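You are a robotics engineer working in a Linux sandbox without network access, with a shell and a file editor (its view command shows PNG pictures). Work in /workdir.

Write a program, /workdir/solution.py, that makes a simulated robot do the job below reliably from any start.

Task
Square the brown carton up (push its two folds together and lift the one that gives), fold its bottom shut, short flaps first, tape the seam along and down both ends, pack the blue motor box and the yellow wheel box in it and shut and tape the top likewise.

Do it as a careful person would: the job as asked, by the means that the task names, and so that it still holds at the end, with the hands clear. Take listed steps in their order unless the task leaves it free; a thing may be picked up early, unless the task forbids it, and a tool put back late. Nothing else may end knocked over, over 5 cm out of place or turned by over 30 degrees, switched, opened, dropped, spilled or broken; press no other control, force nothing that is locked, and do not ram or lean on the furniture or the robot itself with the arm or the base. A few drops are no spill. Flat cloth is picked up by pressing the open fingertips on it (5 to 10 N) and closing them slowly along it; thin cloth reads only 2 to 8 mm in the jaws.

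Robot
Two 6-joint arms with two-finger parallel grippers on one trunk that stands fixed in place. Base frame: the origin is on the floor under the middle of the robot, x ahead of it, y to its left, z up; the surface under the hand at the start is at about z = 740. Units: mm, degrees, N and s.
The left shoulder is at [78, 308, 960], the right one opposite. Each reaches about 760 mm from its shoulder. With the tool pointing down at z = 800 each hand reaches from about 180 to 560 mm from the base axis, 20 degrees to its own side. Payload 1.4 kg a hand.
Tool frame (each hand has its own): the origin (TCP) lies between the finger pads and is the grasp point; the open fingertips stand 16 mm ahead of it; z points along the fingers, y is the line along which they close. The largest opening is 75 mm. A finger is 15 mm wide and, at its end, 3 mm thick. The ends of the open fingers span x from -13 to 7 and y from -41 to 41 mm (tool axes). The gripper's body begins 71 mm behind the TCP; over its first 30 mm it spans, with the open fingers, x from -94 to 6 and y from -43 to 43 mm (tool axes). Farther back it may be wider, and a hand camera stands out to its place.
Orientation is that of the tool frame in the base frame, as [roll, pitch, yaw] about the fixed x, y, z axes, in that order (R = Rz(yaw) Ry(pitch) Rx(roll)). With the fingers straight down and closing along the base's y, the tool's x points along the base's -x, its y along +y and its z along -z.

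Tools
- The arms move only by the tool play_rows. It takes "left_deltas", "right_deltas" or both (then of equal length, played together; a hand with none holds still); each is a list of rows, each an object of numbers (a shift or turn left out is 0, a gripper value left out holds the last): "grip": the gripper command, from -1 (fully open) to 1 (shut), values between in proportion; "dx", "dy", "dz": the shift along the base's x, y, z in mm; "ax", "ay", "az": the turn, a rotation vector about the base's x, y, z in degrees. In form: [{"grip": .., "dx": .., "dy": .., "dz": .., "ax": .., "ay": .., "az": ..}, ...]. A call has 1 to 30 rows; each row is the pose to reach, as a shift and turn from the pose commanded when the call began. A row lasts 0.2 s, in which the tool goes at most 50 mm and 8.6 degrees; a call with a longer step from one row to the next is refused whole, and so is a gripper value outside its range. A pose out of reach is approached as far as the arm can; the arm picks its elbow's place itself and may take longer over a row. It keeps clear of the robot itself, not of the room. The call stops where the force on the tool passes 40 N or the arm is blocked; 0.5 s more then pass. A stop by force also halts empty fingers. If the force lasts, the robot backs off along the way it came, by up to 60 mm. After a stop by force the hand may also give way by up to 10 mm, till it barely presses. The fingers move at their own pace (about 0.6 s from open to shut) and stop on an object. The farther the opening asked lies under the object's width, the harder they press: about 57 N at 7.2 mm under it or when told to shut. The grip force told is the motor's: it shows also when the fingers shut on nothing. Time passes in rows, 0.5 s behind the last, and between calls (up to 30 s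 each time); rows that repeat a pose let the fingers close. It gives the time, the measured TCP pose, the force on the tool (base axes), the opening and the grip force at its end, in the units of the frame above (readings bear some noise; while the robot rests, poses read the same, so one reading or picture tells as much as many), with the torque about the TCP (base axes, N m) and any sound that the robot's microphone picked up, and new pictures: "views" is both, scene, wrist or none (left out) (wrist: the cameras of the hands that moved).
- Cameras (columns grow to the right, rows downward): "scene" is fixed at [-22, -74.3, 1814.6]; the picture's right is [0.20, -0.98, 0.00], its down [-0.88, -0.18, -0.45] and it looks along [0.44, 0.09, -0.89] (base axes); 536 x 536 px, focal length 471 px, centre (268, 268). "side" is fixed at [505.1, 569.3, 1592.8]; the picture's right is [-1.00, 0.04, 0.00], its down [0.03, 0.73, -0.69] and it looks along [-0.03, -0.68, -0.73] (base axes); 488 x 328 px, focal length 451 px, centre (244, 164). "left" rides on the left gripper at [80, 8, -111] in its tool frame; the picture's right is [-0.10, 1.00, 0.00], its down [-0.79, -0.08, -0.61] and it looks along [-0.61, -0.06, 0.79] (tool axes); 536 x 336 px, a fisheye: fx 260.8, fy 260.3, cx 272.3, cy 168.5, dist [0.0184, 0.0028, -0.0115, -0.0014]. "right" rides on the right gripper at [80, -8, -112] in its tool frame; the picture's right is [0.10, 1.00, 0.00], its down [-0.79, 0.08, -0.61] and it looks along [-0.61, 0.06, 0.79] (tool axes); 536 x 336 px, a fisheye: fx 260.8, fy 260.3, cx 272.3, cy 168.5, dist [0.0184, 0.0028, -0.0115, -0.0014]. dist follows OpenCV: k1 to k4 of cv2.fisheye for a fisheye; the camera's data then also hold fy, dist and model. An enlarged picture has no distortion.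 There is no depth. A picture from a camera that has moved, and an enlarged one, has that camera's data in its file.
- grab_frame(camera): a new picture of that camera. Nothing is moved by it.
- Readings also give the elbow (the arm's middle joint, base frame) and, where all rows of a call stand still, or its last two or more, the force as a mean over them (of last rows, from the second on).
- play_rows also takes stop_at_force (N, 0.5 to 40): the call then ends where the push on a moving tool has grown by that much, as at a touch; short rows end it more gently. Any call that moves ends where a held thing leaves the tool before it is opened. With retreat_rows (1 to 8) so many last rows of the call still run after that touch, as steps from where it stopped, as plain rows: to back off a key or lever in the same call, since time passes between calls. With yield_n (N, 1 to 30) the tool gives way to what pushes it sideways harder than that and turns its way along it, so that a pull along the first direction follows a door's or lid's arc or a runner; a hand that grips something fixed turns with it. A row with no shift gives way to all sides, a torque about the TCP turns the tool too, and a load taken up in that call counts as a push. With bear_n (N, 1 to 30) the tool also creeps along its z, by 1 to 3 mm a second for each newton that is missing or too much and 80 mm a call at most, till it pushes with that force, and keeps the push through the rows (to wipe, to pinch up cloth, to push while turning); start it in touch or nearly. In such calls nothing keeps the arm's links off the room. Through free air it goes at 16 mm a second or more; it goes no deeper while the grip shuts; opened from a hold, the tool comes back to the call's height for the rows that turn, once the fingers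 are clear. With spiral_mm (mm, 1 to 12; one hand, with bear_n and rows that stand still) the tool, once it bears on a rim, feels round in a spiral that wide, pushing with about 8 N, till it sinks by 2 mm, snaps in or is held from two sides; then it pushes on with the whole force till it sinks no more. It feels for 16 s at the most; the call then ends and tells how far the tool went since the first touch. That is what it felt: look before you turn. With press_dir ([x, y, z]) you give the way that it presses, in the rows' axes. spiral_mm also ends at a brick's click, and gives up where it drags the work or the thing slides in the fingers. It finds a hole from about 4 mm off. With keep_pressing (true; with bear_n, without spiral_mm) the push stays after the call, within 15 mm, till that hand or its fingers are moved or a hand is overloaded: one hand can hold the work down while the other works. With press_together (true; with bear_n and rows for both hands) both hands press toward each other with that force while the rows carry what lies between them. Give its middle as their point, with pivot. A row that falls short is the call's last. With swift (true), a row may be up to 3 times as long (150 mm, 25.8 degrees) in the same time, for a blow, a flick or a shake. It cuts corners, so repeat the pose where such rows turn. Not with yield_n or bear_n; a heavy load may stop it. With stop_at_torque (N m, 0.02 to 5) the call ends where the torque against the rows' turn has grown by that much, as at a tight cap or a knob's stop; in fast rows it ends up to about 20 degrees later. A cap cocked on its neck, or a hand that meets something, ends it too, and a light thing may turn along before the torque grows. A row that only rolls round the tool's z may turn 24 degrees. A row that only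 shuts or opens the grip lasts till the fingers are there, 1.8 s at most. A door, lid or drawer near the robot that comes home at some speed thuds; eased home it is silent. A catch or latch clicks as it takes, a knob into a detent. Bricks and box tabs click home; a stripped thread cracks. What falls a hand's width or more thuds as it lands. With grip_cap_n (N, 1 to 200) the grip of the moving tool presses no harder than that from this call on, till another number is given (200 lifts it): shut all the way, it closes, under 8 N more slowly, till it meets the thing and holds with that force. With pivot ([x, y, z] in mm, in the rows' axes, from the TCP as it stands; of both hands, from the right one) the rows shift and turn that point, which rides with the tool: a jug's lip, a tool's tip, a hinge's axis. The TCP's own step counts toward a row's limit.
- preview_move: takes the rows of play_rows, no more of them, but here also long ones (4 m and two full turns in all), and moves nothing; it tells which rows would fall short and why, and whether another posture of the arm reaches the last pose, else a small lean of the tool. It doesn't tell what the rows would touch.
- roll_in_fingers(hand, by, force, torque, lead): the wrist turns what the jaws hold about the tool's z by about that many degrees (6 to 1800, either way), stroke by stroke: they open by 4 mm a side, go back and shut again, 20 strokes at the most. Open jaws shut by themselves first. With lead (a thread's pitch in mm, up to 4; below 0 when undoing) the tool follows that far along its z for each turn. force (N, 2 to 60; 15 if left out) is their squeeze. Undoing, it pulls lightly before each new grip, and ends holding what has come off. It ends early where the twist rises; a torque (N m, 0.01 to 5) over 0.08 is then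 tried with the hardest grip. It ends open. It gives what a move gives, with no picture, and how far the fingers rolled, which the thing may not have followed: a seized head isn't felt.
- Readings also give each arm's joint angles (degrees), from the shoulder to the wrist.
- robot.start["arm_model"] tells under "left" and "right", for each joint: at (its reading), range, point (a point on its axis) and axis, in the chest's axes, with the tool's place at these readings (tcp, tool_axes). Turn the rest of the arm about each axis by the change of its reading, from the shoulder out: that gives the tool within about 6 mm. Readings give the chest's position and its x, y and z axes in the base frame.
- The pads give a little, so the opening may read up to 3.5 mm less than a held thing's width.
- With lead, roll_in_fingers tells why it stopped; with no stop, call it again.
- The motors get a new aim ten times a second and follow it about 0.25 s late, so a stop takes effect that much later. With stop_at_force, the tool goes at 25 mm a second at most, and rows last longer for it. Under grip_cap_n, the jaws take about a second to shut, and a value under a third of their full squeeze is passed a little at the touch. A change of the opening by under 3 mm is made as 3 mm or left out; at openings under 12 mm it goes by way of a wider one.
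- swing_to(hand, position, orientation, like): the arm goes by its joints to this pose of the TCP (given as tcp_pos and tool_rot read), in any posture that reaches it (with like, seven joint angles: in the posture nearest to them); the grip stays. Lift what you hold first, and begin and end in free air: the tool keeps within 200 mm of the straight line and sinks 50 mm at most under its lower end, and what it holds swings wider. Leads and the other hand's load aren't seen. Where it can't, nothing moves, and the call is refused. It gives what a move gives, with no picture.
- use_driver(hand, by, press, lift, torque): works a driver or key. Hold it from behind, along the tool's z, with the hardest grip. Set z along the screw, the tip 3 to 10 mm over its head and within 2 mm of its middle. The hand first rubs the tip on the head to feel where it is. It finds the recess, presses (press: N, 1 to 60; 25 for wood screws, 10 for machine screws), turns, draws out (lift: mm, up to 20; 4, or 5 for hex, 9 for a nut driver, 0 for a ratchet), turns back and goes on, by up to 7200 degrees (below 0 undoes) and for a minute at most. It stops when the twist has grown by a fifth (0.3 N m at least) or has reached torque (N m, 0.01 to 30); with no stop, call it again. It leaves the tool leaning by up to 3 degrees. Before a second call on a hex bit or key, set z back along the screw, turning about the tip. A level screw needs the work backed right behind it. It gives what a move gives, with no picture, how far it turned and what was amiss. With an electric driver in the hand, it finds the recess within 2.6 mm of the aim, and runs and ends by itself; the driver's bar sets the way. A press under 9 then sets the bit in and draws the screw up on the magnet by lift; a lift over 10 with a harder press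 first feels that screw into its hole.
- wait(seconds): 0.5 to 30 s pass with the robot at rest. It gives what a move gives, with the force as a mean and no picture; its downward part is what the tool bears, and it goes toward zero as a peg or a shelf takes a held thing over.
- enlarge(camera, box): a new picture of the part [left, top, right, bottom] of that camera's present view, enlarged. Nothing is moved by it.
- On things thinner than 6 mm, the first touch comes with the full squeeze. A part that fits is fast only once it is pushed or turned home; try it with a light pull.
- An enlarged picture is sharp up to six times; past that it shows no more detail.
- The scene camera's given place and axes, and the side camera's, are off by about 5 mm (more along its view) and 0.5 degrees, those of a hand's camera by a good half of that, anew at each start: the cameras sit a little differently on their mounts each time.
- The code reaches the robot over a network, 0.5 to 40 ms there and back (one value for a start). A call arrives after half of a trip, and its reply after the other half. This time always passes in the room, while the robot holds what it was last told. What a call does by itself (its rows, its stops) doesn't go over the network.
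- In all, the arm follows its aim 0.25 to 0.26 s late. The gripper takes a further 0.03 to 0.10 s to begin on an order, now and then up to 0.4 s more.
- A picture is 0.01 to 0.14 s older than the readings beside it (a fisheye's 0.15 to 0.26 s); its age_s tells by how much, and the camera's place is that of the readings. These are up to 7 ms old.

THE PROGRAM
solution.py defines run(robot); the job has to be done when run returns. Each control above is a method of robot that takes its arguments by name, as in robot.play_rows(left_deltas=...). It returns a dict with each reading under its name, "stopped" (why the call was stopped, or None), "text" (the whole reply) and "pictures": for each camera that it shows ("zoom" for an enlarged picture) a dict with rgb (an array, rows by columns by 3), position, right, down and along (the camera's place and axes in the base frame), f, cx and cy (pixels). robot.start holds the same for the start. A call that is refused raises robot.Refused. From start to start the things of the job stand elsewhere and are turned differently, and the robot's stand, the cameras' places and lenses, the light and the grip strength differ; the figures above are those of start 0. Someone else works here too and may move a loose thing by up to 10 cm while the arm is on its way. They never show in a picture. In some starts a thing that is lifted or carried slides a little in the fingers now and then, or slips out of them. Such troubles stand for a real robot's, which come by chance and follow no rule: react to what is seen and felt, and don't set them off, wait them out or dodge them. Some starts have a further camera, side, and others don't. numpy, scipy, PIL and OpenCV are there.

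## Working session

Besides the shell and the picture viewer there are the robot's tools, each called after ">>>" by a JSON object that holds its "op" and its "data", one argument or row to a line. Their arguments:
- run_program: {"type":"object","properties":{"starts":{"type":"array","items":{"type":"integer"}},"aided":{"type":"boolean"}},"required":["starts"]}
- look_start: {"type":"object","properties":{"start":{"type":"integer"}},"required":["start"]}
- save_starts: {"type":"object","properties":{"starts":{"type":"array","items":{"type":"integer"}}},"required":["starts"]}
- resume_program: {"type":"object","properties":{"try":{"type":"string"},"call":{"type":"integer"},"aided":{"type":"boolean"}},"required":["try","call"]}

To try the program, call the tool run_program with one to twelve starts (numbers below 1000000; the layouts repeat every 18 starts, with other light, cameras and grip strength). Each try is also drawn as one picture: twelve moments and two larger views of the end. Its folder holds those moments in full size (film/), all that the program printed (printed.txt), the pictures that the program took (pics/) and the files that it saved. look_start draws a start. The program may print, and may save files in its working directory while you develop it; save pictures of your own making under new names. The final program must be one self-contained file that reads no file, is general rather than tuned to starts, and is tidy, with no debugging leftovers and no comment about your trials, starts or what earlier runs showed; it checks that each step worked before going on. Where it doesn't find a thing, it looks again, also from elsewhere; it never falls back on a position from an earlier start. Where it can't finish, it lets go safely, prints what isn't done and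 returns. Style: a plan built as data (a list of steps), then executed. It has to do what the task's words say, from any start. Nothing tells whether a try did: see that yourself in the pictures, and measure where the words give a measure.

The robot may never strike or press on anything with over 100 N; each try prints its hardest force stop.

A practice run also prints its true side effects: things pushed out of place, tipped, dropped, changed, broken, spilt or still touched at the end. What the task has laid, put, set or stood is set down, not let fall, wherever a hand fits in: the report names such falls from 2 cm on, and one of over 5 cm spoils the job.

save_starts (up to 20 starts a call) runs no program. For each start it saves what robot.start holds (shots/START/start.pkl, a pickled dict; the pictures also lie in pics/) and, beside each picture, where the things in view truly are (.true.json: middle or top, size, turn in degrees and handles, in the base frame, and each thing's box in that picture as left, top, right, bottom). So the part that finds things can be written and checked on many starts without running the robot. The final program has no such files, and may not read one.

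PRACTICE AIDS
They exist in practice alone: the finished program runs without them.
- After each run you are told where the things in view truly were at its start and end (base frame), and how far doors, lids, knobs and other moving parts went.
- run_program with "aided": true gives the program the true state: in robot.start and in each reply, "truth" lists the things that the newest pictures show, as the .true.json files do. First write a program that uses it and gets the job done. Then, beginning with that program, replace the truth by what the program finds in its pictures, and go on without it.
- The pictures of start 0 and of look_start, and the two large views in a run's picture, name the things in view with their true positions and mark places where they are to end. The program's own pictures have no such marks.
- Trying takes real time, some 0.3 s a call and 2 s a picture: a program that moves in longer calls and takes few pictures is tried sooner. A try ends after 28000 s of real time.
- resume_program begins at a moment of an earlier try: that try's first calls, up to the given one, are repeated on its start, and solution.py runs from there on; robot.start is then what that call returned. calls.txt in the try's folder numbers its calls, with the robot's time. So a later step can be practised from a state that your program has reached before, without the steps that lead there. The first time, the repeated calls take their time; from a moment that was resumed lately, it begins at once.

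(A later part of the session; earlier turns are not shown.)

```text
truly, at the start (base frame, mm): brown carton middle [260.0, 2.0, 742.0], turned -67.0 degrees; blue motor box middle [407.0, 360.0, 764.0], turned -66.0 degrees; brown carton inside top [219.0, -15.0, 828.0], turned -67.0 degrees; yellow wheel box middle [312.0, 227.0, 760.0], turned -31.0 degrees; brown carton left wall middle [246.0, 34.0, 749.0], turned to 2.0 degrees (shut 90.0, open 0.0); brown carton left bottom flap middle [163.0, -1.0, 749.0], turned to 0.0 degrees (shut 90.0, open 0.0); brown carton front bottom flap middle [173.0, -35.0, 742.0], turned to 0.0 degrees (shut 90.0, open 0.0); brown carton left top flap middle [329.0, 70.0, 749.0], turned to 0.0 degrees (shut 90.0, open 0.0); brown carton front top flap middle [346.0, 39.0, 742.0], turned to 0.0 degrees (shut 90.0, open 0.0); brown carton back wall middle [327.0, -154.0, 752.0], turned to 178.0 degrees (shut 90.0, open 0.0); brown carton back bottom flap middle [240.0, -191.0, 752.0], turned to 0.0 degrees (shut 90.0, open 0.0); brown carton back top flap middle [413.0, -117.0, 752.0], turned to 0.0 degrees (shut 90.0, open 0.0); brown carton right wall middle [340.0, -187.0, 745.0], turned to 2.0 degrees (shut 90.0, open 0.0); brown carton right bottom flap middle [258.0, -222.0, 745.0], turned to -0.0 degrees (shut 90.0, open 0.0); leaflet middle [595.0, -90.0, 873.0], turned -88.0 degrees; red tape gun middle [371.0, -413.0, 769.0], turned 11.0 degrees
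truly, at the end (base frame, mm): brown carton middle [240.0, -270.0, 876.0], turned -64.0 degrees; blue motor box middle [407.0, 360.0, 764.0], turned -66.0 degrees; brown carton inside top [318.0, -231.0, 921.0], turned -64.0 degrees; yellow wheel box middle [311.0, 304.0, 760.0], turned 2.0 degrees; brown carton front bottom flap middle [240.0, -270.0, 970.0], turned to -0.8 degrees (shut 90.0, open 0.0); brown carton right wall middle [371.0, -337.0, 876.0], turned to 92.1 degrees (shut 90.0, open 0.0); red tape gun middle [373.0, -414.0, 769.0], turned 10.0 degrees; brown carton right bottom flap middle [350.0, -300.0, 922.0], turned to 91.6 degrees (shut 90.0, open 0.0); brown carton front top flap middle [240.0, -270.0, 783.0], turned to 0.0 degrees (shut 90.0, open 0.0); brown carton right top flap middle [370.0, -337.0, 787.0], turned to 0.4 degrees (shut 90.0, open 0.0); brown carton left bottom flap middle [283.0, -157.0, 925.0], turned to 87.1 degrees (shut 90.0, open 0.0); brown carton left wall middle [263.0, -119.0, 876.0], turned to 92.1 degrees (shut 90.0, open 0.0); brown carton back wall middle [393.0, -187.0, 876.0], turned to 87.9 degrees (shut 90.0, open 0.0); brown carton back bottom flap middle [393.0, -187.0, 970.0], turned to -0.4 degrees (shut 90.0, open 0.0); brown carton back top flap middle [392.0, -187.0, 783.0], turned to 0.7 degrees (shut 90.0, open 0.0); brown carton left top flap middle [263.0, -120.0, 787.0], turned to 1.1 degrees (shut 90.0, open 0.0)
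truly, parts that move: brown carton left wall turns from 90 (shut) to 0 (open) degrees: 2 at the start, 2 to 135.1 on the way, 92.1 at the end; brown carton left bottom flap turns from 90 (shut) to 0 (open) degrees: 0 at the start, 0 to 143.8 on the way, 87.1 at the end; brown carton front bottom flap turns from 90 (shut) to 0 (open) degrees: 0 at the start, -1 to 0.2 on the way, -0.8 at the end; brown carton left top flap turns from 90 (shut) to 0 (open) degrees: 0 at the start, 0 to 6.6 on the way, 1.1 at the end; brown carton front top flap turns from 90 (shut) to 0 (open) degrees: 0 at the start, 0 to 1.8 on the way, 0 at the end; brown carton back wall turns from 90 (shut) to 0 (open) degrees: 178 at the start, 45 to 178 on the way, 87.9 at the end; brown carton back bottom flap turns from 90 (shut) to 0 (open) degrees: 0 at the start, -0.5 to 0 on the way, -0.4 at the end; brown carton back top flap turns from 90 (shut) to 0 (open) degrees: 0 at the start, -0.9 to 2.3 on the way, 0.7 at the end
GAVE UP in 8

start 41: the program ran to its end; ended at 606 s after 262 calls; force stops 0; side effects: none; picture: runs/070_start41/film.png
truly, at the start (base frame, mm): brown carton middle [435.0, -173.0, 742.0], turned -135.0 degrees; blue motor box middle [675.0, 42.0, 764.0], turned 145.0 degrees; brown carton inside top [403.0, -142.0, 828.0], turned -135.0 degrees; yellow wheel box middle [694.0, -146.0, 760.0], turned -107.0 degrees; brown carton back wall middle [315.0, -293.0, 752.0], turned to 178.0 degrees (shut 90.0, open 0.0); brown carton back bottom flap middle [248.0, -227.0, 752.0], turned to 0.0 degrees (shut 90.0, open 0.0); brown carton back top flap middle [381.0, -360.0, 752.0], turned to 0.0 degrees (shut 90.0, open 0.0); brown carton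 right bottom flap middle [226.0, -255.0, 745.0], turned to -0.0 degrees (shut 90.0, open 0.0); brown carton left wall middle [460.0, -148.0, 749.0], turned to 2.0 degrees (shut 90.0, open 0.0); brown carton front bottom flap middle [369.0, -107.0, 742.0], turned to 0.0 degrees (shut 90.0, open 0.0); brown carton front top flap middle [501.0, -240.0, 742.0], turned to 0.0 degrees (shut 90.0, open 0.0); brown carton left bottom flap middle [396.0, -85.0, 749.0], turned to 0.0 degrees (shut 90.0, open 0.0); brown carton left top flap middle [523.0, -212.0, 749.0], turned to 0.0 degrees (shut 90.0, open 0.0); leaflet middle [586.0, -445.0, 873.0], turned -135.0 degrees; red tape gun middle [147.0, -495.0, 769.0], turned -35.0 degrees
truly, at the end (base frame, mm): brown carton middle [435.0, -173.0, 742.0], turned -135.0 degrees; blue motor box middle [130.0, -726.0, 764.0], turned 99.0 degrees; brown carton inside top [403.0, -142.0, 828.0], turned -135.0 degrees; yellow wheel box middle [802.0, -223.0, 760.0], turned -156.0 degrees; brown carton right wall middle [290.0, -318.0, 745.0], turned to 2.0 degrees (shut 90.0, open 0.0); brown carton back wall middle [315.0, -293.0, 752.0], turned to 178.0 degrees (shut 90.0, open 0.0); brown carton right top flap middle [353.0, -382.0, 745.0], turned to -0.0 degrees (shut 90.0, open 0.0); brown carton back top flap middle [381.0, -360.0, 752.0], turned to 0.0 degrees (shut 90.0, open 0.0); brown carton right bottom flap middle [226.0, -255.0, 745.0], turned to -0.0 degrees (shut 90.0, open 0.0); red tape gun middle [147.0, -495.0, 769.0], turned -35.0 degrees; brown carton back bottom flap middle [248.0, -227.0, 752.0], turned to 0.0 degrees (shut 90.0, open 0.0); leaflet middle [586.0, -445.0, 873.0], turned -135.0 degrees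; brown carton front top flap middle [501.0, -240.0, 742.0], turned to 0.0 degrees (shut 90.0, open 0.0); brown carton front bottom flap middle [369.0, -107.0, 742.0], turned to 0.0 degrees (shut 90.0, open 0.0); brown carton left wall middle [460.0, -148.0, 749.0], turned to 2.0 degrees (shut 90.0, open 0.0); brown carton left top flap middle [523.0, -212.0, 749.0], turned to 0.0 degrees (shut 90.0, open 0.0)
truly, parts that move: brown carton back wall turns from 90 (shut) to 0 (open) degrees: 178 at the start, 178 to 178 on the way, 178 at the end; brown carton back bottom flap turns from 90 (shut) to 0 (open) degrees: 0 at the start, 0 to 0 on the way, 0 at the end; brown carton back top flap turns from 90 (shut) to 0 (open) degrees: 0 at the start, 0 to 0 on the way, 0 at the end; brown carton right bottom flap turns from 90 (shut) to 0 (open) degrees: -0 at the start, -0 to -0 on the way, -0 at the end; brown carton left wall turns from 90 (shut) to 0 (open) degrees: 2 at the start, 2 to 2 on the way, 2 at the end; brown carton front bottom flap turns from 90 (shut) to 0 (open) degrees: 0 at the start, 0 to 0 on the way, 0 at the end; brown carton front top flap turns from 90 (shut) to 0 (open) degrees: 0 at the start, 0 to 0 on the way, 0 at the end; brown carton left bottom flap turns from 90 (shut) to 0 (open) degrees: 0 at the start, 0 to 0 on the way, 0 at the end
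GAVE UP in 3

start 43: the program ran to its end; ended at 1349 s after 658 calls; force stops 0; side effects: none; picture: runs/070_start43/film.png
truly, at the start (base frame, mm): brown carton middle [500.0, 71.0, 742.0], turned -86.0 degrees; blue motor box middle [584.0, 368.0, 764.0], turned -155.0 degrees; brown carton inside top [456.0, 68.0, 828.0], turned -86.0 degrees; yellow wheel box middle [373.0, 344.0, 760.0], turned -115.0 degrees; brown carton back bottom flap middle [418.0, -105.0, 752.0], turned to 0.0 degrees (shut 90.0, open 0.0); brown carton front bottom flap middle [407.0, 65.0, 742.0], turned to 0.0 degrees (shut 90.0, open 0.0); brown carton left bottom flap middle [408.0, 100.0, 749.0], turned to 0.0 degrees (shut 90.0, open 0.0); brown carton back wall middle [512.0, -98.0, 752.0], turned to 178.0 degrees (shut 90.0, open 0.0); brown carton left wall middle [498.0, 106.0, 749.0], turned to 2.0 degrees (shut 90.0, open 0.0); brown carton back top flap middle [606.0, -92.0, 752.0], turned to 0.0 degrees (shut 90.0, open 0.0); brown carton front top flap middle [594.0, 78.0, 742.0], turned to 0.0 degrees (shut 90.0, open 0.0); brown carton left top flap middle [588.0, 112.0, 749.0], turned to 0.0 degrees (shut 90.0, open 0.0); red tape gun middle [499.0, -362.0, 769.0], turned 10.0 degrees
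truly, at the end (base frame, mm): brown carton middle [522.0, -13.0, 792.0], turned -39.0 degrees; blue motor box middle [491.0, -28.0, 770.0], turned 144.0 degrees; brown carton inside top [467.0, -80.0, 748.0], turned -39.0 degrees; brown carton back wall middle [414.0, -149.0, 792.0], turned to 90.9 degrees (shut 90.0, open 0.0); red tape gun middle [491.0, -371.0, 769.0], turned 11.0 degrees; brown carton back top flap middle [441.0, -116.0, 843.0], turned to 90.2 degrees (shut 90.0, open 0.0); brown carton left wall middle [374.0, -4.0, 792.0], turned to 89.1 degrees (shut 90.0, open 0.0); brown carton left top flap middle [408.0, -31.0, 839.0], turned to 90.0 degrees (shut 90.0, open 0.0); brown carton right top flap middle [528.0, -132.0, 839.0], turned to 90.4 degrees (shut 90.0, open 0.0); brown carton back bottom flap middle [441.0, -116.0, 742.0], turned to 90.0 degrees (shut 90.0, open 0.0); brown carton right wall middle [562.0, -159.0, 792.0], turned to 89.1 degrees (shut 90.0, open 0.0); brown carton front top flap middle [495.0, -47.0, 843.0], turned to 90.3 degrees (shut 90.0, open 0.0); brown carton left bottom flap middle [408.0, -31.0, 745.0], turned to 89.7 degrees (shut 90.0, open 0.0)
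truly, parts that move: brown carton back bottom flap turns from 90 (shut) to 0 (open) degrees: 0 at the start, -1.5 to 90.3 on the way, 90 at the end; brown carton front bottom flap turns from 90 (shut) to 0 (open) degrees: 0 at the start, -1.5 to 90.3 on the way, 90 at the end; brown carton left bottom flap turns from 90 (shut) to 0 (open) degrees: 0 at the start, 0 to 143.3 on the way, 89.7 at the end; brown carton back wall turns from 90 (shut) to 0 (open) degrees: 178 at the start, 45 to 178 on the way, 90.9 at the end; brown carton left wall turns from 90 (shut) to 0 (open) degrees: 2 at the start, 2 to 135 on the way, 89.1 at the end; brown carton back top flap turns from 90 (shut) to 0 (open) degrees: 0 at the start, -0.2 to 90.3 on the way, 90.2 at the end; brown carton front top flap turns from 90 (shut) to 0 (open) degrees: 0 at the start, -0.1 to 90.3 on the way, 90.3 at the end; brown carton left top flap turns from 90 (shut) to 0 (open) degrees: 0 at the start, 0 to 112.5 on the way, 90 at the end
[658] end t=1349

start 45: the program ran to its end; ended at 1635 s after 783 calls; force stops 0; side effects: none; picture: runs/070_start45/film.png
truly, at the start (base frame, mm): blue motor box middle [545.0, 365.0, 764.0], turned -132.0 degrees; brown carton inside top [385.0, 85.0, 828.0], turned -90.0 degrees; yellow wheel box middle [311.0, 380.0, 760.0], turned 75.0 degrees; red tape gun middle [454.0, -346.0, 769.0], turned 10.0 degrees; brown carton right bottom flap middle [340.0, -120.0, 745.0], turned to -0.0 degrees (shut 90.0, open 0.0); brown carton right wall middle [430.0, -120.0, 745.0], turned to 2.0 degrees (shut 90.0, open 0.0); brown carton back bottom flap middle [336.0, -85.0, 752.0], turned to 0.0 degrees (shut 90.0, open 0.0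); brown carton back wall middle [430.0, -85.0, 752.0], turned to 178.0 degrees (shut 90.0, open 0.0); brown carton right top flap middle [520.0, -120.0, 745.0], turned to -0.0 degrees (shut 90.0, open 0.0); brown carton back top flap middle [524.0, -85.0, 752.0], turned to 0.0 degrees (shut 90.0, open 0.0)
truly, at the end (base frame, mm): brown carton middle [514.0, 1.0, 792.0], turned -44.0 degrees; blue motor box middle [481.0, -12.0, 770.0], turned 140.0 degrees; brown carton inside top [454.0, -61.0, 748.0], turned -44.0 degrees; yellow wheel box middle [435.0, -59.0, 766.0], turned -44.0 degrees; brown carton left wall middle [366.0, 22.0, 792.0], turned to 89.9 degrees (shut 90.0, open 0.0); brown carton left top flap middle [397.0, -7.0, 839.0], turned to 90.0 degrees (shut 90.0, open 0.0); red tape gun middle [453.0, -351.0, 769.0], turned 10.0 degrees; brown carton back top flap middle [424.0, -93.0, 843.0], turned to 90.2 degrees (shut 90.0, open 0.0); brown carton back wall middle [394.0, -125.0, 792.0], turned to 90.1 degrees (shut 90.0, open 0.0); brown carton front top flap middle [484.0, -30.0, 843.0], turned to 90.3 degrees (shut 90.0, open 0.0); brown carton left bottom flap middle [397.0, -7.0, 745.0], turned to 89.7 degrees (shut 90.0, open 0.0); brown carton right top flap middle [511.0, -116.0, 838.0], turned to 91.7 degrees (shut 90.0, open 0.0)
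truly, parts that move: brown carton right bottom flap turns from 90 (shut) to 0 (open) degrees: -0 at the start, -0.1 to 152 on the way, 89.8 at the end; brown carton right wall turns from 90 (shut) to 0 (open) degrees: 2 at the start, 2 to 135.1 on the way, 89.9 at the end; brown carton back bottom flap turns from 90 (shut) to 0 (open) degrees: 0 at the start, 0 to 90.5 on the way, 90 at the end; brown carton back wall turns from 90 (shut) to 0 (open) degrees: 178 at the start, 45 to 178 on the way, 90.1 at the end; brown carton right top flap turns from 90 (shut) to 0 (open) degrees: -0 at the start, -0 to 151.4 on the way, 91.7 at the end; brown carton back top flap turns from 90 (shut) to 0 (open) degrees: 0 at the start, -1.3 to 90.3 on the way, 90.2 at the end; brown carton left bottom flap turns from 90 (shut) to 0 (open) degrees: 0 at the start, 0 to 154.3 on the way, 89.7 at the end; brown carton front bottom flap turns from 90 (shut) to 0 (open) degrees: 0 at the start, 0 to 90.5 on the way, 90 at the end
[783] end t=1635

start 46: the program ran to its end; ended at 1639 s after 755 calls; force stops 0; side effects: none; picture: runs/070_start46/film.png
truly, at the start (base frame, mm): brown carton middle [329.0, -138.0, 742.0], turned -135.0 degrees; blue motor box middle [629.0, -71.0, 764.0], turned -54.0 degrees; brown carton inside top [297.0, -106.0, 828.0], turned -135.0 degrees; yellow wheel box middle [393.0, 88.0, 760.0], turned 136.0 degrees; brown carton back top flap middle [275.0, -324.0, 752.0], turned to 0.0 degrees (shut 90.0, open 0.0); leaflet middle [480.0, -409.0, 873.0], turned -135.0 degrees; brown carton back wall middle [209.0, -258.0, 752.0], turned to 178.0 degrees (shut 90.0, open 0.0); brown carton front top flap middle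 [395.0, -204.0, 742.0], turned to 0.0 degrees (shut 90.0, open 0.0); brown carton left top flap middle [417.0, -177.0, 749.0], turned to 0.0 degrees (shut 90.0, open 0.0); brown carton left wall middle [354.0, -113.0, 749.0], turned to 2.0 degrees (shut 90.0, open 0.0); brown carton back bottom flap middle [142.0, -192.0, 752.0], turned to 0.0 degrees (shut 90.0, open 0.0); brown carton front bottom flap middle [262.0, -72.0, 742.0], turned to 0.0 degrees (shut 90.0, open 0.0); brown carton left bottom flap middle [290.0, -49.0, 749.0], turned to 0.0 degrees (shut 90.0, open 0.0); red tape gun middle [41.0, -460.0, 769.0], turned -35.0 degrees
truly, at the end (base frame, mm): brown carton middle [538.0, 51.0, 792.0], turned -34.0 degrees; blue motor box middle [508.0, 33.0, 770.0], turned 145.0 degrees; brown carton inside top [489.0, -21.0, 748.0], turned -34.0 degrees; yellow wheel box middle [471.0, -23.0, 766.0], turned 144.0 degrees; leaflet middle [480.0, -409.0, 873.0], turned -135.0 degrees; brown carton left wall middle [388.0, 49.0, 792.0], turned to 90.8 degrees (shut 90.0, open 0.0); red tape gun middle [47.0, -461.0, 769.0], turned -29.0 degrees; brown carton left top flap middle [423.0, 24.0, 839.0], turned to 90.0 degrees (shut 90.0, open 0.0); brown carton back wall middle [438.0, -91.0, 792.0], turned to 89.2 degrees (shut 90.0, open 0.0); brown carton back top flap middle [463.0, -55.0, 843.0], turned to 90.2 degrees (shut 90.0, open 0.0); brown carton front top flap middle [514.0, 15.0, 843.0], turned to 90.3 degrees (shut 90.0, open 0.0); brown carton left bottom flap middle [423.0, 24.0, 745.0], turned to 89.7 degrees (shut 90.0, open 0.0); brown carton right top flap middle [554.0, -64.0, 838.0], turned to 91.1 degrees (shut 90.0, open 0.0)
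truly, parts that move: brown carton back top flap turns from 90 (shut) to 0 (open) degrees: 0 at the start, 0 to 90.4 on the way, 90.2 at the end; brown carton back wall turns from 90 (shut) to 0 (open) degrees: 178 at the start, 45 to 178 on the way, 89.2 at the end; brown carton front top flap turns from 90 (shut) to 0 (open) degrees: 0 at the start, -0.3 to 90.3 on the way, 90.3 at the end; brown carton left top flap turns from 90 (shut) to 0 (open) degrees: 0 at the start, -0.6 to 110.6 on the way, 90 at the end; brown carton left wall turns from 90 (shut) to 0 (open) degrees: 2 at the start, 2 to 135 on the way, 90.8 at the end; brown carton back bottom flap turns from 90 (shut) to 0 (open) degrees: 0 at the start, 0 to 90.4 on the way, 90 at the end; brown carton front bottom flap turns from 90 (shut) to 0 (open) degrees: 0 at the start, 0 to 90.4 on the way, 90 at the end; brown carton left bottom flap turns from 90 (shut) to 0 (open) degrees: 0 at the start, 0 to 150.7 on the way, 89.7 at the end
[755] end t=1639

start 47: the program ran to its end; ended at 484 s after 254 calls; force stops 0; side effects: none; picture: runs/070_start47/film.png
truly, at the start (base frame, mm): brown carton middle [285.0, -114.0, 742.0], turned -130.0 degrees; blue motor box middle [506.0, 4.0, 764.0], turned -145.0 degrees; brown carton inside top [251.0, -86.0, 828.0], turned -130.0 degrees; yellow wheel box middle [434.0, 81.0, 760.0], turned -8.0 degrees; leaflet middle [498.0, -383.0, 873.0], turned -135.0 degrees; brown carton front top flap middle [357.0, -175.0, 742.0], turned to 0.0 degrees (shut 90.0, open 0.0); brown carton left bottom flap middle [239.0, -30.0, 749.0], turned to 0.0 degrees (shut 90.0, open 0.0); brown carton back top flap middle [247.0, -305.0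, 752.0], turned to 0.0 degrees (shut 90.0, open 0.0); brown carton left top flap middle [376.0, -145.0, 749.0], turned to 0.0 degrees (shut 90.0, open 0.0); brown carton left wall middle [307.0, -88.0, 749.0], turned to 2.0 degrees (shut 90.0, open 0.0); brown carton front bottom flap middle [213.0, -54.0, 742.0], turned to 0.0 degrees (shut 90.0, open 0.0); brown carton back wall middle [176.0, -245.0, 752.0], turned to 178.0 degrees (shut 90.0, open 0.0); brown carton back bottom flap middle [104.0, -184.0, 752.0], turned to 0.0 degrees (shut 90.0, open 0.0)
truly, at the end (base frame, mm): brown carton middle [473.0, 103.0, 742.0], turned -78.0 degrees; blue motor box middle [140.0, -714.0, 764.0], turned 99.0 degrees; brown carton inside top [430.0, 93.0, 828.0], turned -78.0 degrees; yellow wheel box middle [238.0, -613.0, 760.0], turned -62.0 degrees; brown carton left bottom flap middle [358.0, 208.0, 828.0], turned to -0.0 degrees (shut 90.0, open 0.0); brown carton back bottom flap middle [379.0, 93.0, 915.0], turned to 0.4 degrees (shut 90.0, open 0.0); brown carton left wall middle [446.0, 227.0, 828.0], turned to 93.6 degrees (shut 90.0, open 0.0); leaflet middle [498.0, -384.0, 873.0], turned -135.0 degrees; brown carton back wall middle [471.0, 113.0, 915.0], turned to 86.4 degrees (shut 90.0, open 0.0); brown carton left top flap middle [534.0, 246.0, 828.0], turned to 0.1 degrees (shut 90.0, open 0.0); brown carton back top flap middle [563.0, 134.0, 915.0], turned to 0.0 degrees (shut 90.0, open 0.0); brown carton front bottom flap middle [382.0, 82.0, 742.0], turned to 0.3 degrees (shut 90.0, open 0.0); brown carton right bottom flap middle [411.0, -30.0, 828.0], turned to -0.1 degrees (shut 90.0, open 0.0); brown carton right wall middle [498.0, -11.0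, 829.0], turned to 93.6 degrees (shut 90.0, open 0.0)
truly, parts that move: brown carton front top flap turns from 90 (shut) to 0 (open) degrees: 0 at the start, 0 to 1.3 on the way, 0.9 at the end; brown carton left bottom flap turns from 90 (shut) to 0 (open) degrees: 0 at the start, 0 to 0 on the way, -0 at the end; brown carton back top flap turns from 90 (shut) to 0 (open) degrees: 0 at the start, 0 to 0 on the way, 0 at the end; brown carton left top flap turns from 90 (shut) to 0 (open) degrees: 0 at the start, 0 to 0.3 on the way, 0.1 at the end; brown carton left wall turns from 90 (shut) to 0 (open) degrees: 2 at the start, 2 to 135 on the way, 93.6 at the end; brown carton front bottom flap turns from 90 (shut) to 0 (open) degrees: 0 at the start, 0 to 0.3 on the way, 0.3 at the end; brown carton back wall turns from 90 (shut) to 0 (open) degrees: 178 at the start, 45 to 178 on the way, 86.4 at the end; brown carton back bottom flap turns from 90 (shut) to 0 (open) degrees: 0 at the start, 0 to 0.5 on the way, 0.4 at the end
GAVE UP in 6

start 48: the program ran to its end; ended at 1635 s after 804 calls; force stops 0; side effects: none; picture: runs/070_start48/film.png
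truly, at the start (base frame, mm): brown carton middle [329.0, -138.0, 742.0], turned -135.0 degrees; blue motor box middle [595.0, 54.0, 764.0], turned -35.0 degrees; brown carton inside top [297.0, -106.0, 828.0], turned -135.0 degrees; yellow wheel box middle [549.0, -30.0, 760.0], turned -58.0 degrees; brown carton back top flap middle [275.0, -324.0, 752.0], turned to 0.0 degrees (shut 90.0, open 0.0); brown carton back wall middle [209.0, -258.0, 752.0], turned to 178.0 degrees (shut 90.0, open 0.0); leaflet middle [480.0, -409.0, 873.0], turned -135.0 degrees; brown carton front top flap middle [395.0, -204.0, 742.0], turned to 0.0 degrees (shut 90.0, open 0.0); brown carton left bottom flap middle [290.0, -49.0, 749.0], turned to 0.0 degrees (shut 90.0, open 0.0); brown carton left top flap middle [417.0, -177.0, 749.0], turned to 0.0 degrees (shut 90.0, open 0.0); brown carton front bottom flap middle [262.0, -72.0, 742.0], turned to 0.0 degrees (shut 90.0, open 0.0); brown carton left wall middle [354.0, -113.0, 749.0], turned to 2.0 degrees (shut 90.0, open 0.0); brown carton back bottom flap middle [142.0, -192.0, 752.0], turned to 0.0 degrees (shut 90.0, open 0.0); red tape gun middle [41.0, -460.0, 769.0], turned -35.0 degrees
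truly, at the end (base frame, mm): brown carton middle [536.0, 30.0, 792.0], turned -41.0 degrees; blue motor box middle [506.0, 8.0, 770.0], turned 138.0 degrees; brown carton inside top [479.0, -35.0, 748.0], turned -41.0 degrees; yellow wheel box middle [464.0, -41.0, 765.0], turned 138.0 degrees; leaflet middle [481.0, -410.0, 873.0], turned -135.0 degrees; brown carton left wall middle [387.0, 45.0, 792.0], turned to 90.3 degrees (shut 90.0, open 0.0); brown carton left top flap middle [419.0, 17.0, 839.0], turned to 89.9 degrees (shut 90.0, open 0.0); red tape gun middle [34.0, -459.0, 769.0], turned -34.0 degrees; brown carton back wall middle [421.0, -100.0, 792.0], turned to 89.7 degrees (shut 90.0, open 0.0); brown carton back top flap middle [450.0, -67.0, 843.0], turned to 90.2 degrees (shut 90.0, open 0.0); brown carton front top flap middle [508.0, -2.0, 843.0], turned to 90.2 degrees (shut 90.0, open 0.0); brown carton left bottom flap middle [419.0, 17.0, 745.0], turned to 89.7 degrees (shut 90.0, open 0.0); brown carton right top flap middle [538.0, -86.0, 838.0], turned to 91.9 degrees (shut 90.0, open 0.0)
truly, parts that move: brown carton back top flap turns from 90 (shut) to 0 (open) degrees: 0 at the start, -0.9 to 90.4 on the way, 90.2 at the end; brown carton back wall turns from 90 (shut) to 0 (open) degrees: 178 at the start, 45 to 178 on the way, 89.7 at the end; brown carton front top flap turns from 90 (shut) to 0 (open) degrees: 0 at the start, 0 to 90.3 on the way, 90.2 at the end; brown carton left bottom flap turns from 90 (shut) to 0 (open) degrees: 0 at the start, 0 to 149.1 on the way, 89.7 at the end; brown carton left top flap turns from 90 (shut) to 0 (open) degrees: 0 at the start, -0.5 to 108.2 on the way, 89.9 at the end; brown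 carton front bottom flap turns from 90 (shut) to 0 (open) degrees: 0 at the start, 0 to 90.3 on the way, 90 at the end; brown carton left wall turns from 90 (shut) to 0 (open) degrees: 2 at the start, 2 to 135 on the way, 90.3 at the end; brown carton back bottom flap turns from 90 (shut) to 0 (open) degrees: 0 at the start, 0 to 90.3 on the way, 90 at the end
[804] end t=1635

start 50: the program ran to its end; ended at 1081 s after 592 calls; force stops 5, the hardest at 51 N; side effects: none; picture: runs/070_start50/film.png
truly, at the start (base frame, mm): brown carton middle [293.0, -173.0, 742.0], turned -135.0 degrees; blue motor box middle [461.0, -76.0, 764.0], turned 36.0 degrees; brown carton inside top [262.0, -142.0, 828.0], turned -135.0 degrees; yellow wheel box middle [556.0, 36.0, 760.0], turned 117.0 degrees; leaflet middle [445.0, -445.0, 873.0], turned -135.0 degrees; brown carton back top flap middle [240.0, -360.0, 752.0], turned to 0.0 degrees (shut 90.0, open 0.0); brown carton front top flap middle [360.0, -240.0, 742.0], turned to 0.0 degrees (shut 90.0, open 0.0); brown carton left top flap middle [382.0, -212.0, 749.0], turned to 0.0 degrees (shut 90.0, open 0.0); brown carton back wall middle [173.0, -293.0, 752.0], turned to 178.0 degrees (shut 90.0, open 0.0); brown carton left wall middle [318.0, -148.0, 749.0], turned to 2.0 degrees (shut 90.0, open 0.0); brown carton back bottom flap middle [107.0, -227.0, 752.0], turned to 0.0 degrees (shut 90.0, open 0.0); brown carton front bottom flap middle [227.0, -107.0, 742.0], turned to 0.0 degrees (shut 90.0, open 0.0); brown carton left bottom flap middle [255.0, -85.0, 749.0], turned to 0.0 degrees (shut 90.0, open 0.0); red tape gun middle [6.0, -495.0, 769.0], turned -35.0 degrees
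truly, at the end (base frame, mm): brown carton middle [421.0, -120.0, 876.0], turned -37.0 degrees; blue motor box middle [15.0, -719.0, 764.0], turned -98.0 degrees; brown carton inside top [474.0, -52.0, 921.0], turned -37.0 degrees; yellow wheel box middle [-110.0, -644.0, 760.0], turned 62.0 degrees; leaflet middle [445.0, -445.0, 873.0], turned -135.0 degrees; brown carton front bottom flap middle [442.0, -93.0, 953.0], turned to 53.2 degrees (shut 90.0, open 0.0); brown carton left wall middle [377.0, 23.0, 876.0], turned to 89.8 degrees (shut 90.0, open 0.0); brown carton left bottom flap middle [411.0, -4.0, 923.0], turned to 90.5 degrees (shut 90.0, open 0.0); brown carton front top flap middle [421.0, -120.0, 783.0], turned to 1.2 degrees (shut 90.0, open 0.0); brown carton right bottom flap middle [536.0, -99.0, 920.0], turned to 93.8 degrees (shut 90.0, open 0.0); brown carton left top flap middle [377.0, 23.0, 787.0], turned to -0.0 degrees (shut 90.0, open 0.0); brown carton back bottom flap middle [506.0, -10.0, 953.0], turned to 53.2 degrees (shut 90.0, open 0.0); red tape gun middle [-11.0, -469.0, 769.0], turned -35.0 degrees; brown carton right wall middle [571.0, -126.0, 876.0], turned to 89.8 degrees (shut 90.0, open 0.0); brown carton back wall middle [527.0, 17.0, 876.0], turned to 90.2 degrees (shut 90.0, open 0.0); brown carton right top flap middle [570.0, -126.0, 787.0], turned to 0.0 degrees (shut 90.0, open 0.0)
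truly, parts that move: brown carton back top flap turns from 90 (shut) to 0 (open) degrees: 0 at the start, 0 to 1 on the way, 1 at the end; brown carton front top flap turns from 90 (shut) to 0 (open) degrees: 0 at the start, 0 to 1.3 on the way, 1.2 at the end; brown carton left top flap turns from 90 (shut) to 0 (open) degrees: 0 at the start, 0 to 0 on the way, -0 at the end; brown carton back wall turns from 90 (shut) to 0 (open) degrees: 178 at the start, 45 to 178 on the way, 90.2 at the end; brown carton left wall turns from 90 (shut) to 0 (open) degrees: 2 at the start, 2 to 135 on the way, 89.8 at the end; brown carton back bottom flap turns from 90 (shut) to 0 (open) degrees: 0 at the start, 0 to 90.3 on the way, 53.2 at the end; brown carton front bottom flap turns from 90 (shut) to 0 (open) degrees: 0 at the start, 0 to 90.3 on the way, 53.2 at the end; brown carton left bottom flap turns from 90 (shut) to 0 (open) degrees: 0 at the start, 0 to 149.3 on the way, 90.5 at the end
GAVE UP in 9

start 53: the program ran to its end; ended at 802 s after 404 calls; force stops 0; side effects: none; picture: runs/070_start53/film.png
truly, at the start (base frame, mm): brown carton middle [355.0, 100.0, 742.0], turned -92.0 degrees; blue motor box middle [532.0, 264.0, 764.0], turned -93.0 degrees; brown carton inside top [311.0, 102.0, 828.0], turned -92.0 degrees; yellow wheel box middle [556.0, 453.0, 760.0], turned -66.0 degrees; brown carton back bottom flap middle [254.0, -66.0, 752.0], turned to 0.0 degrees (shut 90.0, open 0.0); brown carton back wall middle [348.0, -70.0, 752.0], turned to 178.0 degrees (shut 90.0, open 0.0); brown carton front bottom flap middle [262.0, 104.0, 742.0], turned to 0.0 degrees (shut 90.0, open 0.0); brown carton right bottom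 flap middle [257.0, -101.0, 745.0], turned to -0.0 degrees (shut 90.0, open 0.0); brown carton left bottom flap middle [267.0, 139.0, 749.0], turned to 0.0 degrees (shut 90.0, open 0.0); brown carton right wall middle [347.0, -105.0, 745.0], turned to 2.0 degrees (shut 90.0, open 0.0); brown carton left wall middle [357.0, 135.0, 749.0], turned to 2.0 degrees (shut 90.0, open 0.0); brown carton back top flap middle [442.0, -74.0, 752.0], turned to 0.0 degrees (shut 90.0, open 0.0); brown carton front top flap middle [449.0, 96.0, 742.0], turned to 0.0 degrees (shut 90.0, open 0.0); brown carton right top flap middle [437.0, -108.0, 745.0], turned to -0.0 degrees (shut 90.0, open 0.0); brown carton left top flap middle [447.0, 131.0, 749.0], turned to 0.0 degrees (shut 90.0, open 0.0)
truly, at the end (base frame, mm): brown carton middle [388.0, -130.0, 876.0], turned -44.0 degrees; blue motor box middle [477.0, 353.0, 764.0], turned 8.0 degrees; brown carton inside top [448.0, -67.0, 921.0], turned -44.0 degrees; yellow wheel box middle [445.0, 475.0, 760.0], turned 40.0 degrees; brown carton left wall middle [358.0, 19.0, 876.0], turned to 91.3 degrees (shut 90.0, open 0.0); brown carton left bottom flap middle [390.0, -10.0, 920.0], turned to 93.9 degrees (shut 90.0, open 0.0); brown carton front bottom flap middle [412.0, -105.0, 953.0], turned to 53.2 degrees (shut 90.0, open 0.0); brown carton left top flap middle [359.0, 18.0, 787.0], turned to 1.1 degrees (shut 90.0, open 0.0); brown carton back bottom flap middle [481.0, -26.0, 953.0], turned to 53.2 degrees (shut 90.0, open 0.0); brown carton back wall middle [505.0, -1.0, 876.0], turned to 88.7 degrees (shut 90.0, open 0.0); brown carton right bottom flap middle [503.0, -121.0, 920.0], turned to 93.7 degrees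 (shut 90.0, open 0.0); brown carton right wall middle [535.0, -149.0, 876.0], turned to 91.3 degrees (shut 90.0, open 0.0); brown carton front top flap middle [389.0, -129.0, 783.0], turned to 1.5 degrees (shut 90.0, open 0.0); brown carton back top flap middle [504.0, -1.0, 783.0], turned to 0.5 degrees (shut 90.0, open 0.0)
truly, parts that move: brown carton back bottom flap turns from 90 (shut) to 0 (open) degrees: 0 at the start, 0 to 90.4 on the way, 53.2 at the end; brown carton back wall turns from 90 (shut) to 0 (open) degrees: 178 at the start, 45 to 178 on the way, 88.7 at the end; brown carton front bottom flap turns from 90 (shut) to 0 (open) degrees: 0 at the start, 0 to 90.4 on the way, 53.2 at the end; brown carton right bottom flap turns from 90 (shut) to 0 (open) degrees: -0 at the start, -0 to 154.4 on the way, 93.7 at the end; brown carton left bottom flap turns from 90 (shut) to 0 (open) degrees: 0 at the start, 0 to 154.7 on the way, 93.9 at the end; brown carton right wall turns from 90 (shut) to 0 (open) degrees: 2 at the start, 2 to 135.1 on the way, 91.3 at the end; brown carton left wall turns from 90 (shut) to 0 (open) degrees: 2 at the start, 2 to 135.1 on the way, 91.3 at the end; brown carton back top flap turns from 90 (shut) to 0 (open) degrees: 0 at the start, -1.3 to 1.4 on the way, 0.5 at the end
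GAVE UP in 9
```

```bash
cd /workdir; rm -rf /tmp/src_070; cp -r src /tmp/src_070; for s in 36 38 39 40 41 43 45 46 47 48 50 53; do echo "== $s"; grep -h "Could not\|VISIONFAIL\|STOP\|CRASH" runs/070_start$s/log.txt | cut -c1-170 | uniq -c; done
```

```text
== 36
== 38
== 39
      5 Could not tape the bottom: the tape does not lie all along the seam and down both ends.
== 40
      1    STOP None ["right hand out of reach, approached as far as the arm can: row 24 (row 24: the arm would meet the robot's body; short by 8.0 mm and 2.0 degrees)"]
      1 Could not fold the long bottom flaps: a pose was out of reach.
      1    STOP None ["right hand out of reach, approached as far as the arm can: row 21 (row 21: the arm would meet the robot's body; short by 15.0 mm and 5.0 degrees)"]
      1 Could not fold the long bottom flaps: a pose was out of reach.
      1    STOP None ["right hand out of reach, approached as far as the arm can: row 23 (row 23: the arm would meet the robot's body; short by 11.0 mm and 3.0 degrees)"]
      1 Could not fold the long bottom flaps: a pose was out of reach.
      1    STOP None ["right hand out of reach, approached as far as the arm can: row 29 (row 29: the arm would meet the robot's body; short by 9.0 mm and 3.0 degrees)"]
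      1 Could not fold the long bottom flaps: a pose was out of reach.
      1    STOP None ["right hand out of reach, approached as far as the arm can: row 23 (row 23: the arm would meet the robot's body; short by 28.0 mm and 8.0 degrees)"]
      1 Could not fold the long bottom flaps: a pose was out of reach.
== 41
      2 Could not clear the work place: the hands cannot reach there.
      1 Could not clear the work place: the yellow wheel box is nowhere to be seen.
      1 VISIONFAIL 243 spot yellow wheel box
      2 Could not clear the work place: the hands cannot reach there.
== 43
      1 Could not stand it with its bottom up: the carton did not swing round.
      1    STOP None ["right hand out of reach, approached as far as the arm can: row 1 (row 1: the arm can't take that pose from this posture; short by 0.0 mm and 3.0 degrees)"]
      1 Could not tape the top: a pose was out of reach.
== 45
      2 Could not tape the bottom: the tape does not lie all along the seam and down both ends.
      1 Could not tape the top: the tape does not lie all along the seam and down both ends.
== 46
      1 Could not clear the work place: the yellow wheel box is not between the fingers.
      1 Could not tape the bottom: the tape does not lie all along the seam and down both ends.
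== 47
      1 VISIONFAIL 207 inspect
      4 Could not stand it with its bottom up: the hands cannot reach there.
      1 VISIONFAIL 245 inspect
      1 Could not stand it with its bottom up: the hands cannot reach there.
      1 VISIONFAIL 254 inspect
== 48
      1    STOP stopped in row 7 (right hand): the held thing left the tool; the commanded pose is now the measured one ['stopped in row 7 (right hand): the held thing left the t
      1 Could not clear the work place: stopped in row 7 (right hand): the held thing left the tool; the commanded pose is now the measured one.
      1 Could not stand it with its bottom up: the hands cannot reach there.
== 50
      2 Could not stand it with its bottom up: the hands cannot reach there.
      1    STOP None ['left hand out of reach, approached as far as the arm can: row 2 (row 2: joint 4, 6 at its end (1 is at the shoulder); short by 32.0 mm and 4.0 degrees)']
      1 Could not stand it with its bottom up: a pose was out of reach.
      1    STOP stopped in row 1 (right hand): the force on the tool passed its limit at 40 N (the readings are from after the stop); the commanded pose is now the measured one [
      1 Could not tape the bottom: stopped in row 1 (right hand): the force on the tool passed its limit at 40 N (the readings are from after the stop); the commanded pose is now
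      1    STOP stopped in row 13 (right hand): the force on the tool passed its limit at 51 N (the readings are from after the stop); the commanded pose is now the measured one 
      1 Could not tape the bottom: stopped in row 13 (right hand): the force on the tool passed its limit at 51 N (the readings are from after the stop); the commanded pose is no
      1    STOP stopped in row 12 (right hand): the force on the tool passed its limit at 41 N (the readings are from after the stop); the commanded pose is now the measured one 
      1 Could not tape the bottom: stopped in row 12 (right hand): the force on the tool passed its limit at 41 N (the readings are from after the stop); the commanded pose is no
      1    STOP stopped in row 12 (right hand): the force on the tool passed its limit at 45 N (the readings are from after the stop); the commanded pose is now the measured one 
      1 Could not tape the bottom: stopped in row 12 (right hand): the force on the tool passed its limit at 45 N (the readings are from after the stop); the commanded pose is no
      1    STOP stopped in row 12 (right hand): the force on the tool passed its limit at 45 N (the readings are from after the stop); the commanded pose is now the measured one 
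      1 Could not tape the bottom: stopped in row 12 (right hand): the force on the tool passed its limit at 45 N (the readings are from after the stop); the commanded pose is no
== 53
      1 Could not clear the work place: the blue motor box is not between the fingers.
      5 Could not tape the bottom: the tape gun's boss is not between the fingers.
```

```bash
cd /workdir && for s in 36 38 39 43 45 46 48; do echo "== $s"; grep -h "   tape \|\] cut" runs/070_start$s/log.txt | sed 's/|l.*|r//; s/  */ /g' | cut -c1-130 ; done; grep -n "" runs/070_start39/log.txt | sed -n '/9 tape the bottom/,/Could not/p' | cut -c1-190
```

```text
== 36
 [327] cut 0 p[ 296. 72. 1040.] e[ -3. -1. -14.] F[-1. -4. -4.] w22 {'rip': 13, 'snap': 1}
 tape 349 [59. 58. 58. 58. 60. 55. 49. 36. 64. 63. 49. 37.]
 [533] cut 0 p[301. 81. 955.] e[ -3. -3. -13.] F[ 1. -2. -5.] w22 {'rip': 16, 'snap': 2}
 tape 555 [67. 68. 70. 66. 67. 65. 56. 46. 62. 62. 45. 22.]
== 38
 [308] cut 0 p[ 276. 103. 1041.] e[ -3. -2. -12.] F[-0. -3. -5.] w22 {'rip': 13, 'snap': 1}
 tape 332 [65. 69. 65. 69. 66. 58. 42. 39. 81. 75. 39. 35.]
 [509] cut 0 p[279. 107. 955.] e[ -3. -2. -13.] F[-0. -1. -6.] w22 {'rip': 15, 'snap': 3}
 tape 533 [73. 69. 73. 73. 72. 67. 55. 51. 72. 69. 43. 28.]
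== 39
 [341] cut 0 p[ 220. 69. 1073.] e[-4. 4. -8.] F[ 0. 4. -1.] w22 {'rip': 13, 'snap': 1}
 tape 364 [63. 64. 63. 62. 62. 63. 66. 64. 75. 71. 53. 1.]
 tape 380 [65. 63. 64. 63. 63. 65. 64. 65. 75. 74. 53. 0.]
 [408] cut 0 p[ 219. 70. 1073.] e[-4. 4. -8.] F[ 1. -0. -4.] w22 {'rip': 13, 'snap': 1}
 tape 431 [65. 66. 65. 63. 63. 64. 66. 65. 73. 71. 54. 0.]
 tape 447 [66. 66. 64. 63. 63. 64. 65. 65. 72. 70. 53. 1.]
 [475] cut 0 p[ 218. 70. 1073.] e[-4. 5. -8.] F[ 1. -6. -8.] w22 {'rip': 13, 'snap': 1}
 tape 498 [65. 66. 65. 65. 65. 64. 66. 67. 70. 69. 51. 0.]
 tape 514 [66. 64. 63. 63. 64. 67. 66. 66. 70. 69. 53. 0.]
 [542] cut 0 p[ 217. 69. 1074.] e[-4. 5. -7.] F[ 0. -4. -6.] w22 {'rip': 12, 'snap': 1}
 tape 565 [65. 62. 64. 64. 64. 65. 64. 66. 73. 72. 52. 1.]
 tape 581 [64. 65. 63. 62. 62. 65. 66. 65. 71. 69. 54. 0.]
 [609] cut 0 p[ 219. 69. 1073.] e[-5. 4. -7.] F[ 1. -3. -7.] w22 {'rip': 14, 'snap': 1}
 tape 632 [64. 63. 63. 63. 63. 66. 66. 67. 74. 76. 51. 0.]
== 43
 [350] cut 0 p[ 282. 105. 1040.] e[ -2. -1. -13.] F[-0. -6. -7.] w22 {'rip': 13, 'snap': 1}
 tape 372 [52. 49. 48. 45. 42. 37. 44. 48. 75. 74. 59. 22.]
 [618] cut 0 p[273. 84. 955.] e[ -3. -2. -14.] F[-0. -1. -5.] w22 {'rip': 16, 'snap': 3}
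 tape 646 [56. 57. 56. 54. 51. 50. 56. 60. 61. 59. 53. 26.]
== 45
 [294] cut 0 p[ 278. 111. 1040.] e[ -3. -2. -12.] F[ 0. -3. -5.] w22 {'rip': 12, 'snap': 1}
 tape 320 [52. 51. 50. 40. 41. 44. 47. 50. 67. 63. 1. 0.]
 tape 335 [54. 54. 52. 51. 39. 42. 46. 47. 67. 64. 1. 1.]
 [365] cut 0 p[ 277. 105. 1040.] e[ -2. -2. -12.] F[ 0. -2. -5.] w22 {'rip': 12, 'snap': 1}
 tape 391 [55. 51. 50. 51. 40. 43. 46. 50. 66. 63. 1. 1.]
 tape 407 [54. 51. 51. 42. 43. 45. 50. 53. 66. 65. 1. 1.]
 [437] cut 0 p[ 274. 103. 1040.] e[ -3. -2. -12.] F[ 0. -4. -5.] w22 {'rip': 13, 'snap': 1}
 tape 463 [53. 51. 49. 40. 41. 43. 46. 49. 68. 65. 23. 20.]
 [673] cut 0 p[277. 110. 955.] e[ -2. -2. -13.] F[ 1. 4. -6.] w22 {'rip': 14, 'snap': 3}
 tape 699 [61. 63. 62. 60. 60. 58. 61. 63. 28. 27. 0. 0.]
 tape 715 [60. 58. 59. 60. 59. 58. 58. 63. 30. 28. 0. 0.]
 [745] cut 0 p[279. 115. 955.] e[ -3. -2. -12.] F[ 0. -1. -5.] w22 {'rip': 15, 'snap': 2}
 tape 771 [59. 59. 58. 60. 59. 57. 59. 63. 30. 28. 35. 31.]
== 46
 [412] cut 0 p[ 273. 116. 1040.] e[ -3. -1. -16.] F[ 0. -0. -5.] w22 {'rip': 12, 'snap': 1}
 tape 434 [60. 57. 63. 59. 60. 59. 57. 55. 71. 70. 54. 2.]
 tape 450 [56. 61. 60. 62. 64. 60. 55. 51. 71. 70. 55. 0.]
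 [477] cut 0 p[ 276. 119. 1039.] e[ -3. -0. -17.] F[ 0. -0. -6.] w22 {'rip': 14, 'snap': 1}
 tape 499 [55. 60. 60. 64. 58. 63. 55. 50. 73. 71. 54. 21.]
 [721] cut 0 p[280. 131. 955.] e[ -3. -1. -16.] F[ 0. 0. -6.] w22 {'rip': 16, 'snap': 3}
 tape 743 [64. 67. 68. 71. 69. 67. 61. 58. 54. 53. 57. 16.]
== 48
 [548] cut 0 p[ 268. 134. 1043.] e[ -2. -1. -10.] F[ 0. -1. -5.] w22 {'rip': 14, 'snap': 1}
 tape 570 [55. 55. 60. 59. 62. 58. 54. 55. 63. 64. 43. 23.]
 [770] cut 0 p[276. 138. 956.] e[ -2. -2. -13.] F[ 0. -1. -8.] w22 {'rip': 16, 'snap': 3}
 tape 792 [63. 66. 67. 69. 68. 62. 65. 63. 54. 53. 43. 18.]
64:[303] 9 tape the bottom t=615
65:  [307] tape gun [ 404. -360.] 25  seen 0.87 share 0.92 ERR [-1. -3.] 0.8
66:  [309] boss |r p[ 432. -338.  810.] e[-1.  0.  5.] F[ 3. -1.  8.] w27 
67:  [314] tape gun [ 412. -486.] 42  seen 0.87 share 0.93 ERR [-1. -4.] 0.4
68:  [318] tape gun [ 414. -483.] 42  seen 0.61 share 0.97 ERR [ 0. -1.] 0.5
69:  [322] gun |r p[ 367. -552.  835.] e[ -5.  -6. -11.] F[ 0.  0. -6.] w22 
70:   beside margin 18
71:  [327] steady |l p[ 371. -118.  934.] e[ 35. -44.  56.] F[-1.  1. 17.] w74 |r p[ 367. -552.  835.] e[ -5.  -7. -11.] F[ 1. -0. -4.] w22 
72:  [329] far wall |l p[ 371. -118.  934.] e[ 35. -44.  56.] F[ 0. -0. 17.] w74 |r p[ 504. -280. 1092.] e[ 12. -17.  -4.] F[ 1. -2. -3.] w22 
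73:  [332] lid |l p[ 371. -118.  934.] e[ 35. -44.  56.] F[ 0. -0. 17.] w74 |r p[ 392. -141. 1159.] e[ 7. -1.  8.] F[2. 1. 7.] w22 {'rip': 4}
74:  [335] beside |l p[445. -86. 933.] e[ -0. -18.  44.] F[-1.  1. 20.] w0 |r p[ 392. -141. 1159.] e[ 7. -1.  8.] F[ 0. -0.  4.] w22 {'rip': 4}
75:  [338] near wall |l p[444. -86. 933.] e[ -0. -19.  45.] F[-1.  1. 20.] w0 |r p[ 207.   88. 1016.] e[ -7.  19. -14.] F[-2.  3. -1.] w22 {'rip': 13}
76:  [341] cut 0 |l p[444. -87. 934.] e[ -1. -19.  45.] F[-0.  1. 19.] w0 |r p[ 220.   69. 1073.] e[-4.  4. -8.] F[ 0.  4. -1.] w22 {'rip': 13, 'snap': 1}
77:  [352] tape gun [ 414. -485.] 43  seen 0.65 share 0.96 ERR [-0.  1.] 0.7
78:  [358] carton [ 393. -150.] 129 ['bottom', 90, 90, 0] seen 0.99 share 0.93 ERR [ 2. -5.] -1.7 w 87/87 B 91/94/90/90 T 1/1/2/- t90
79:   long [[90, 95], [90, 95]]
80:   tape 364 [63. 64. 63. 62. 62. 63. 66. 64. 75. 71. 53.  1.]
81:Could not tape the bottom: the tape does not lie all along the seam and down both ends.
```

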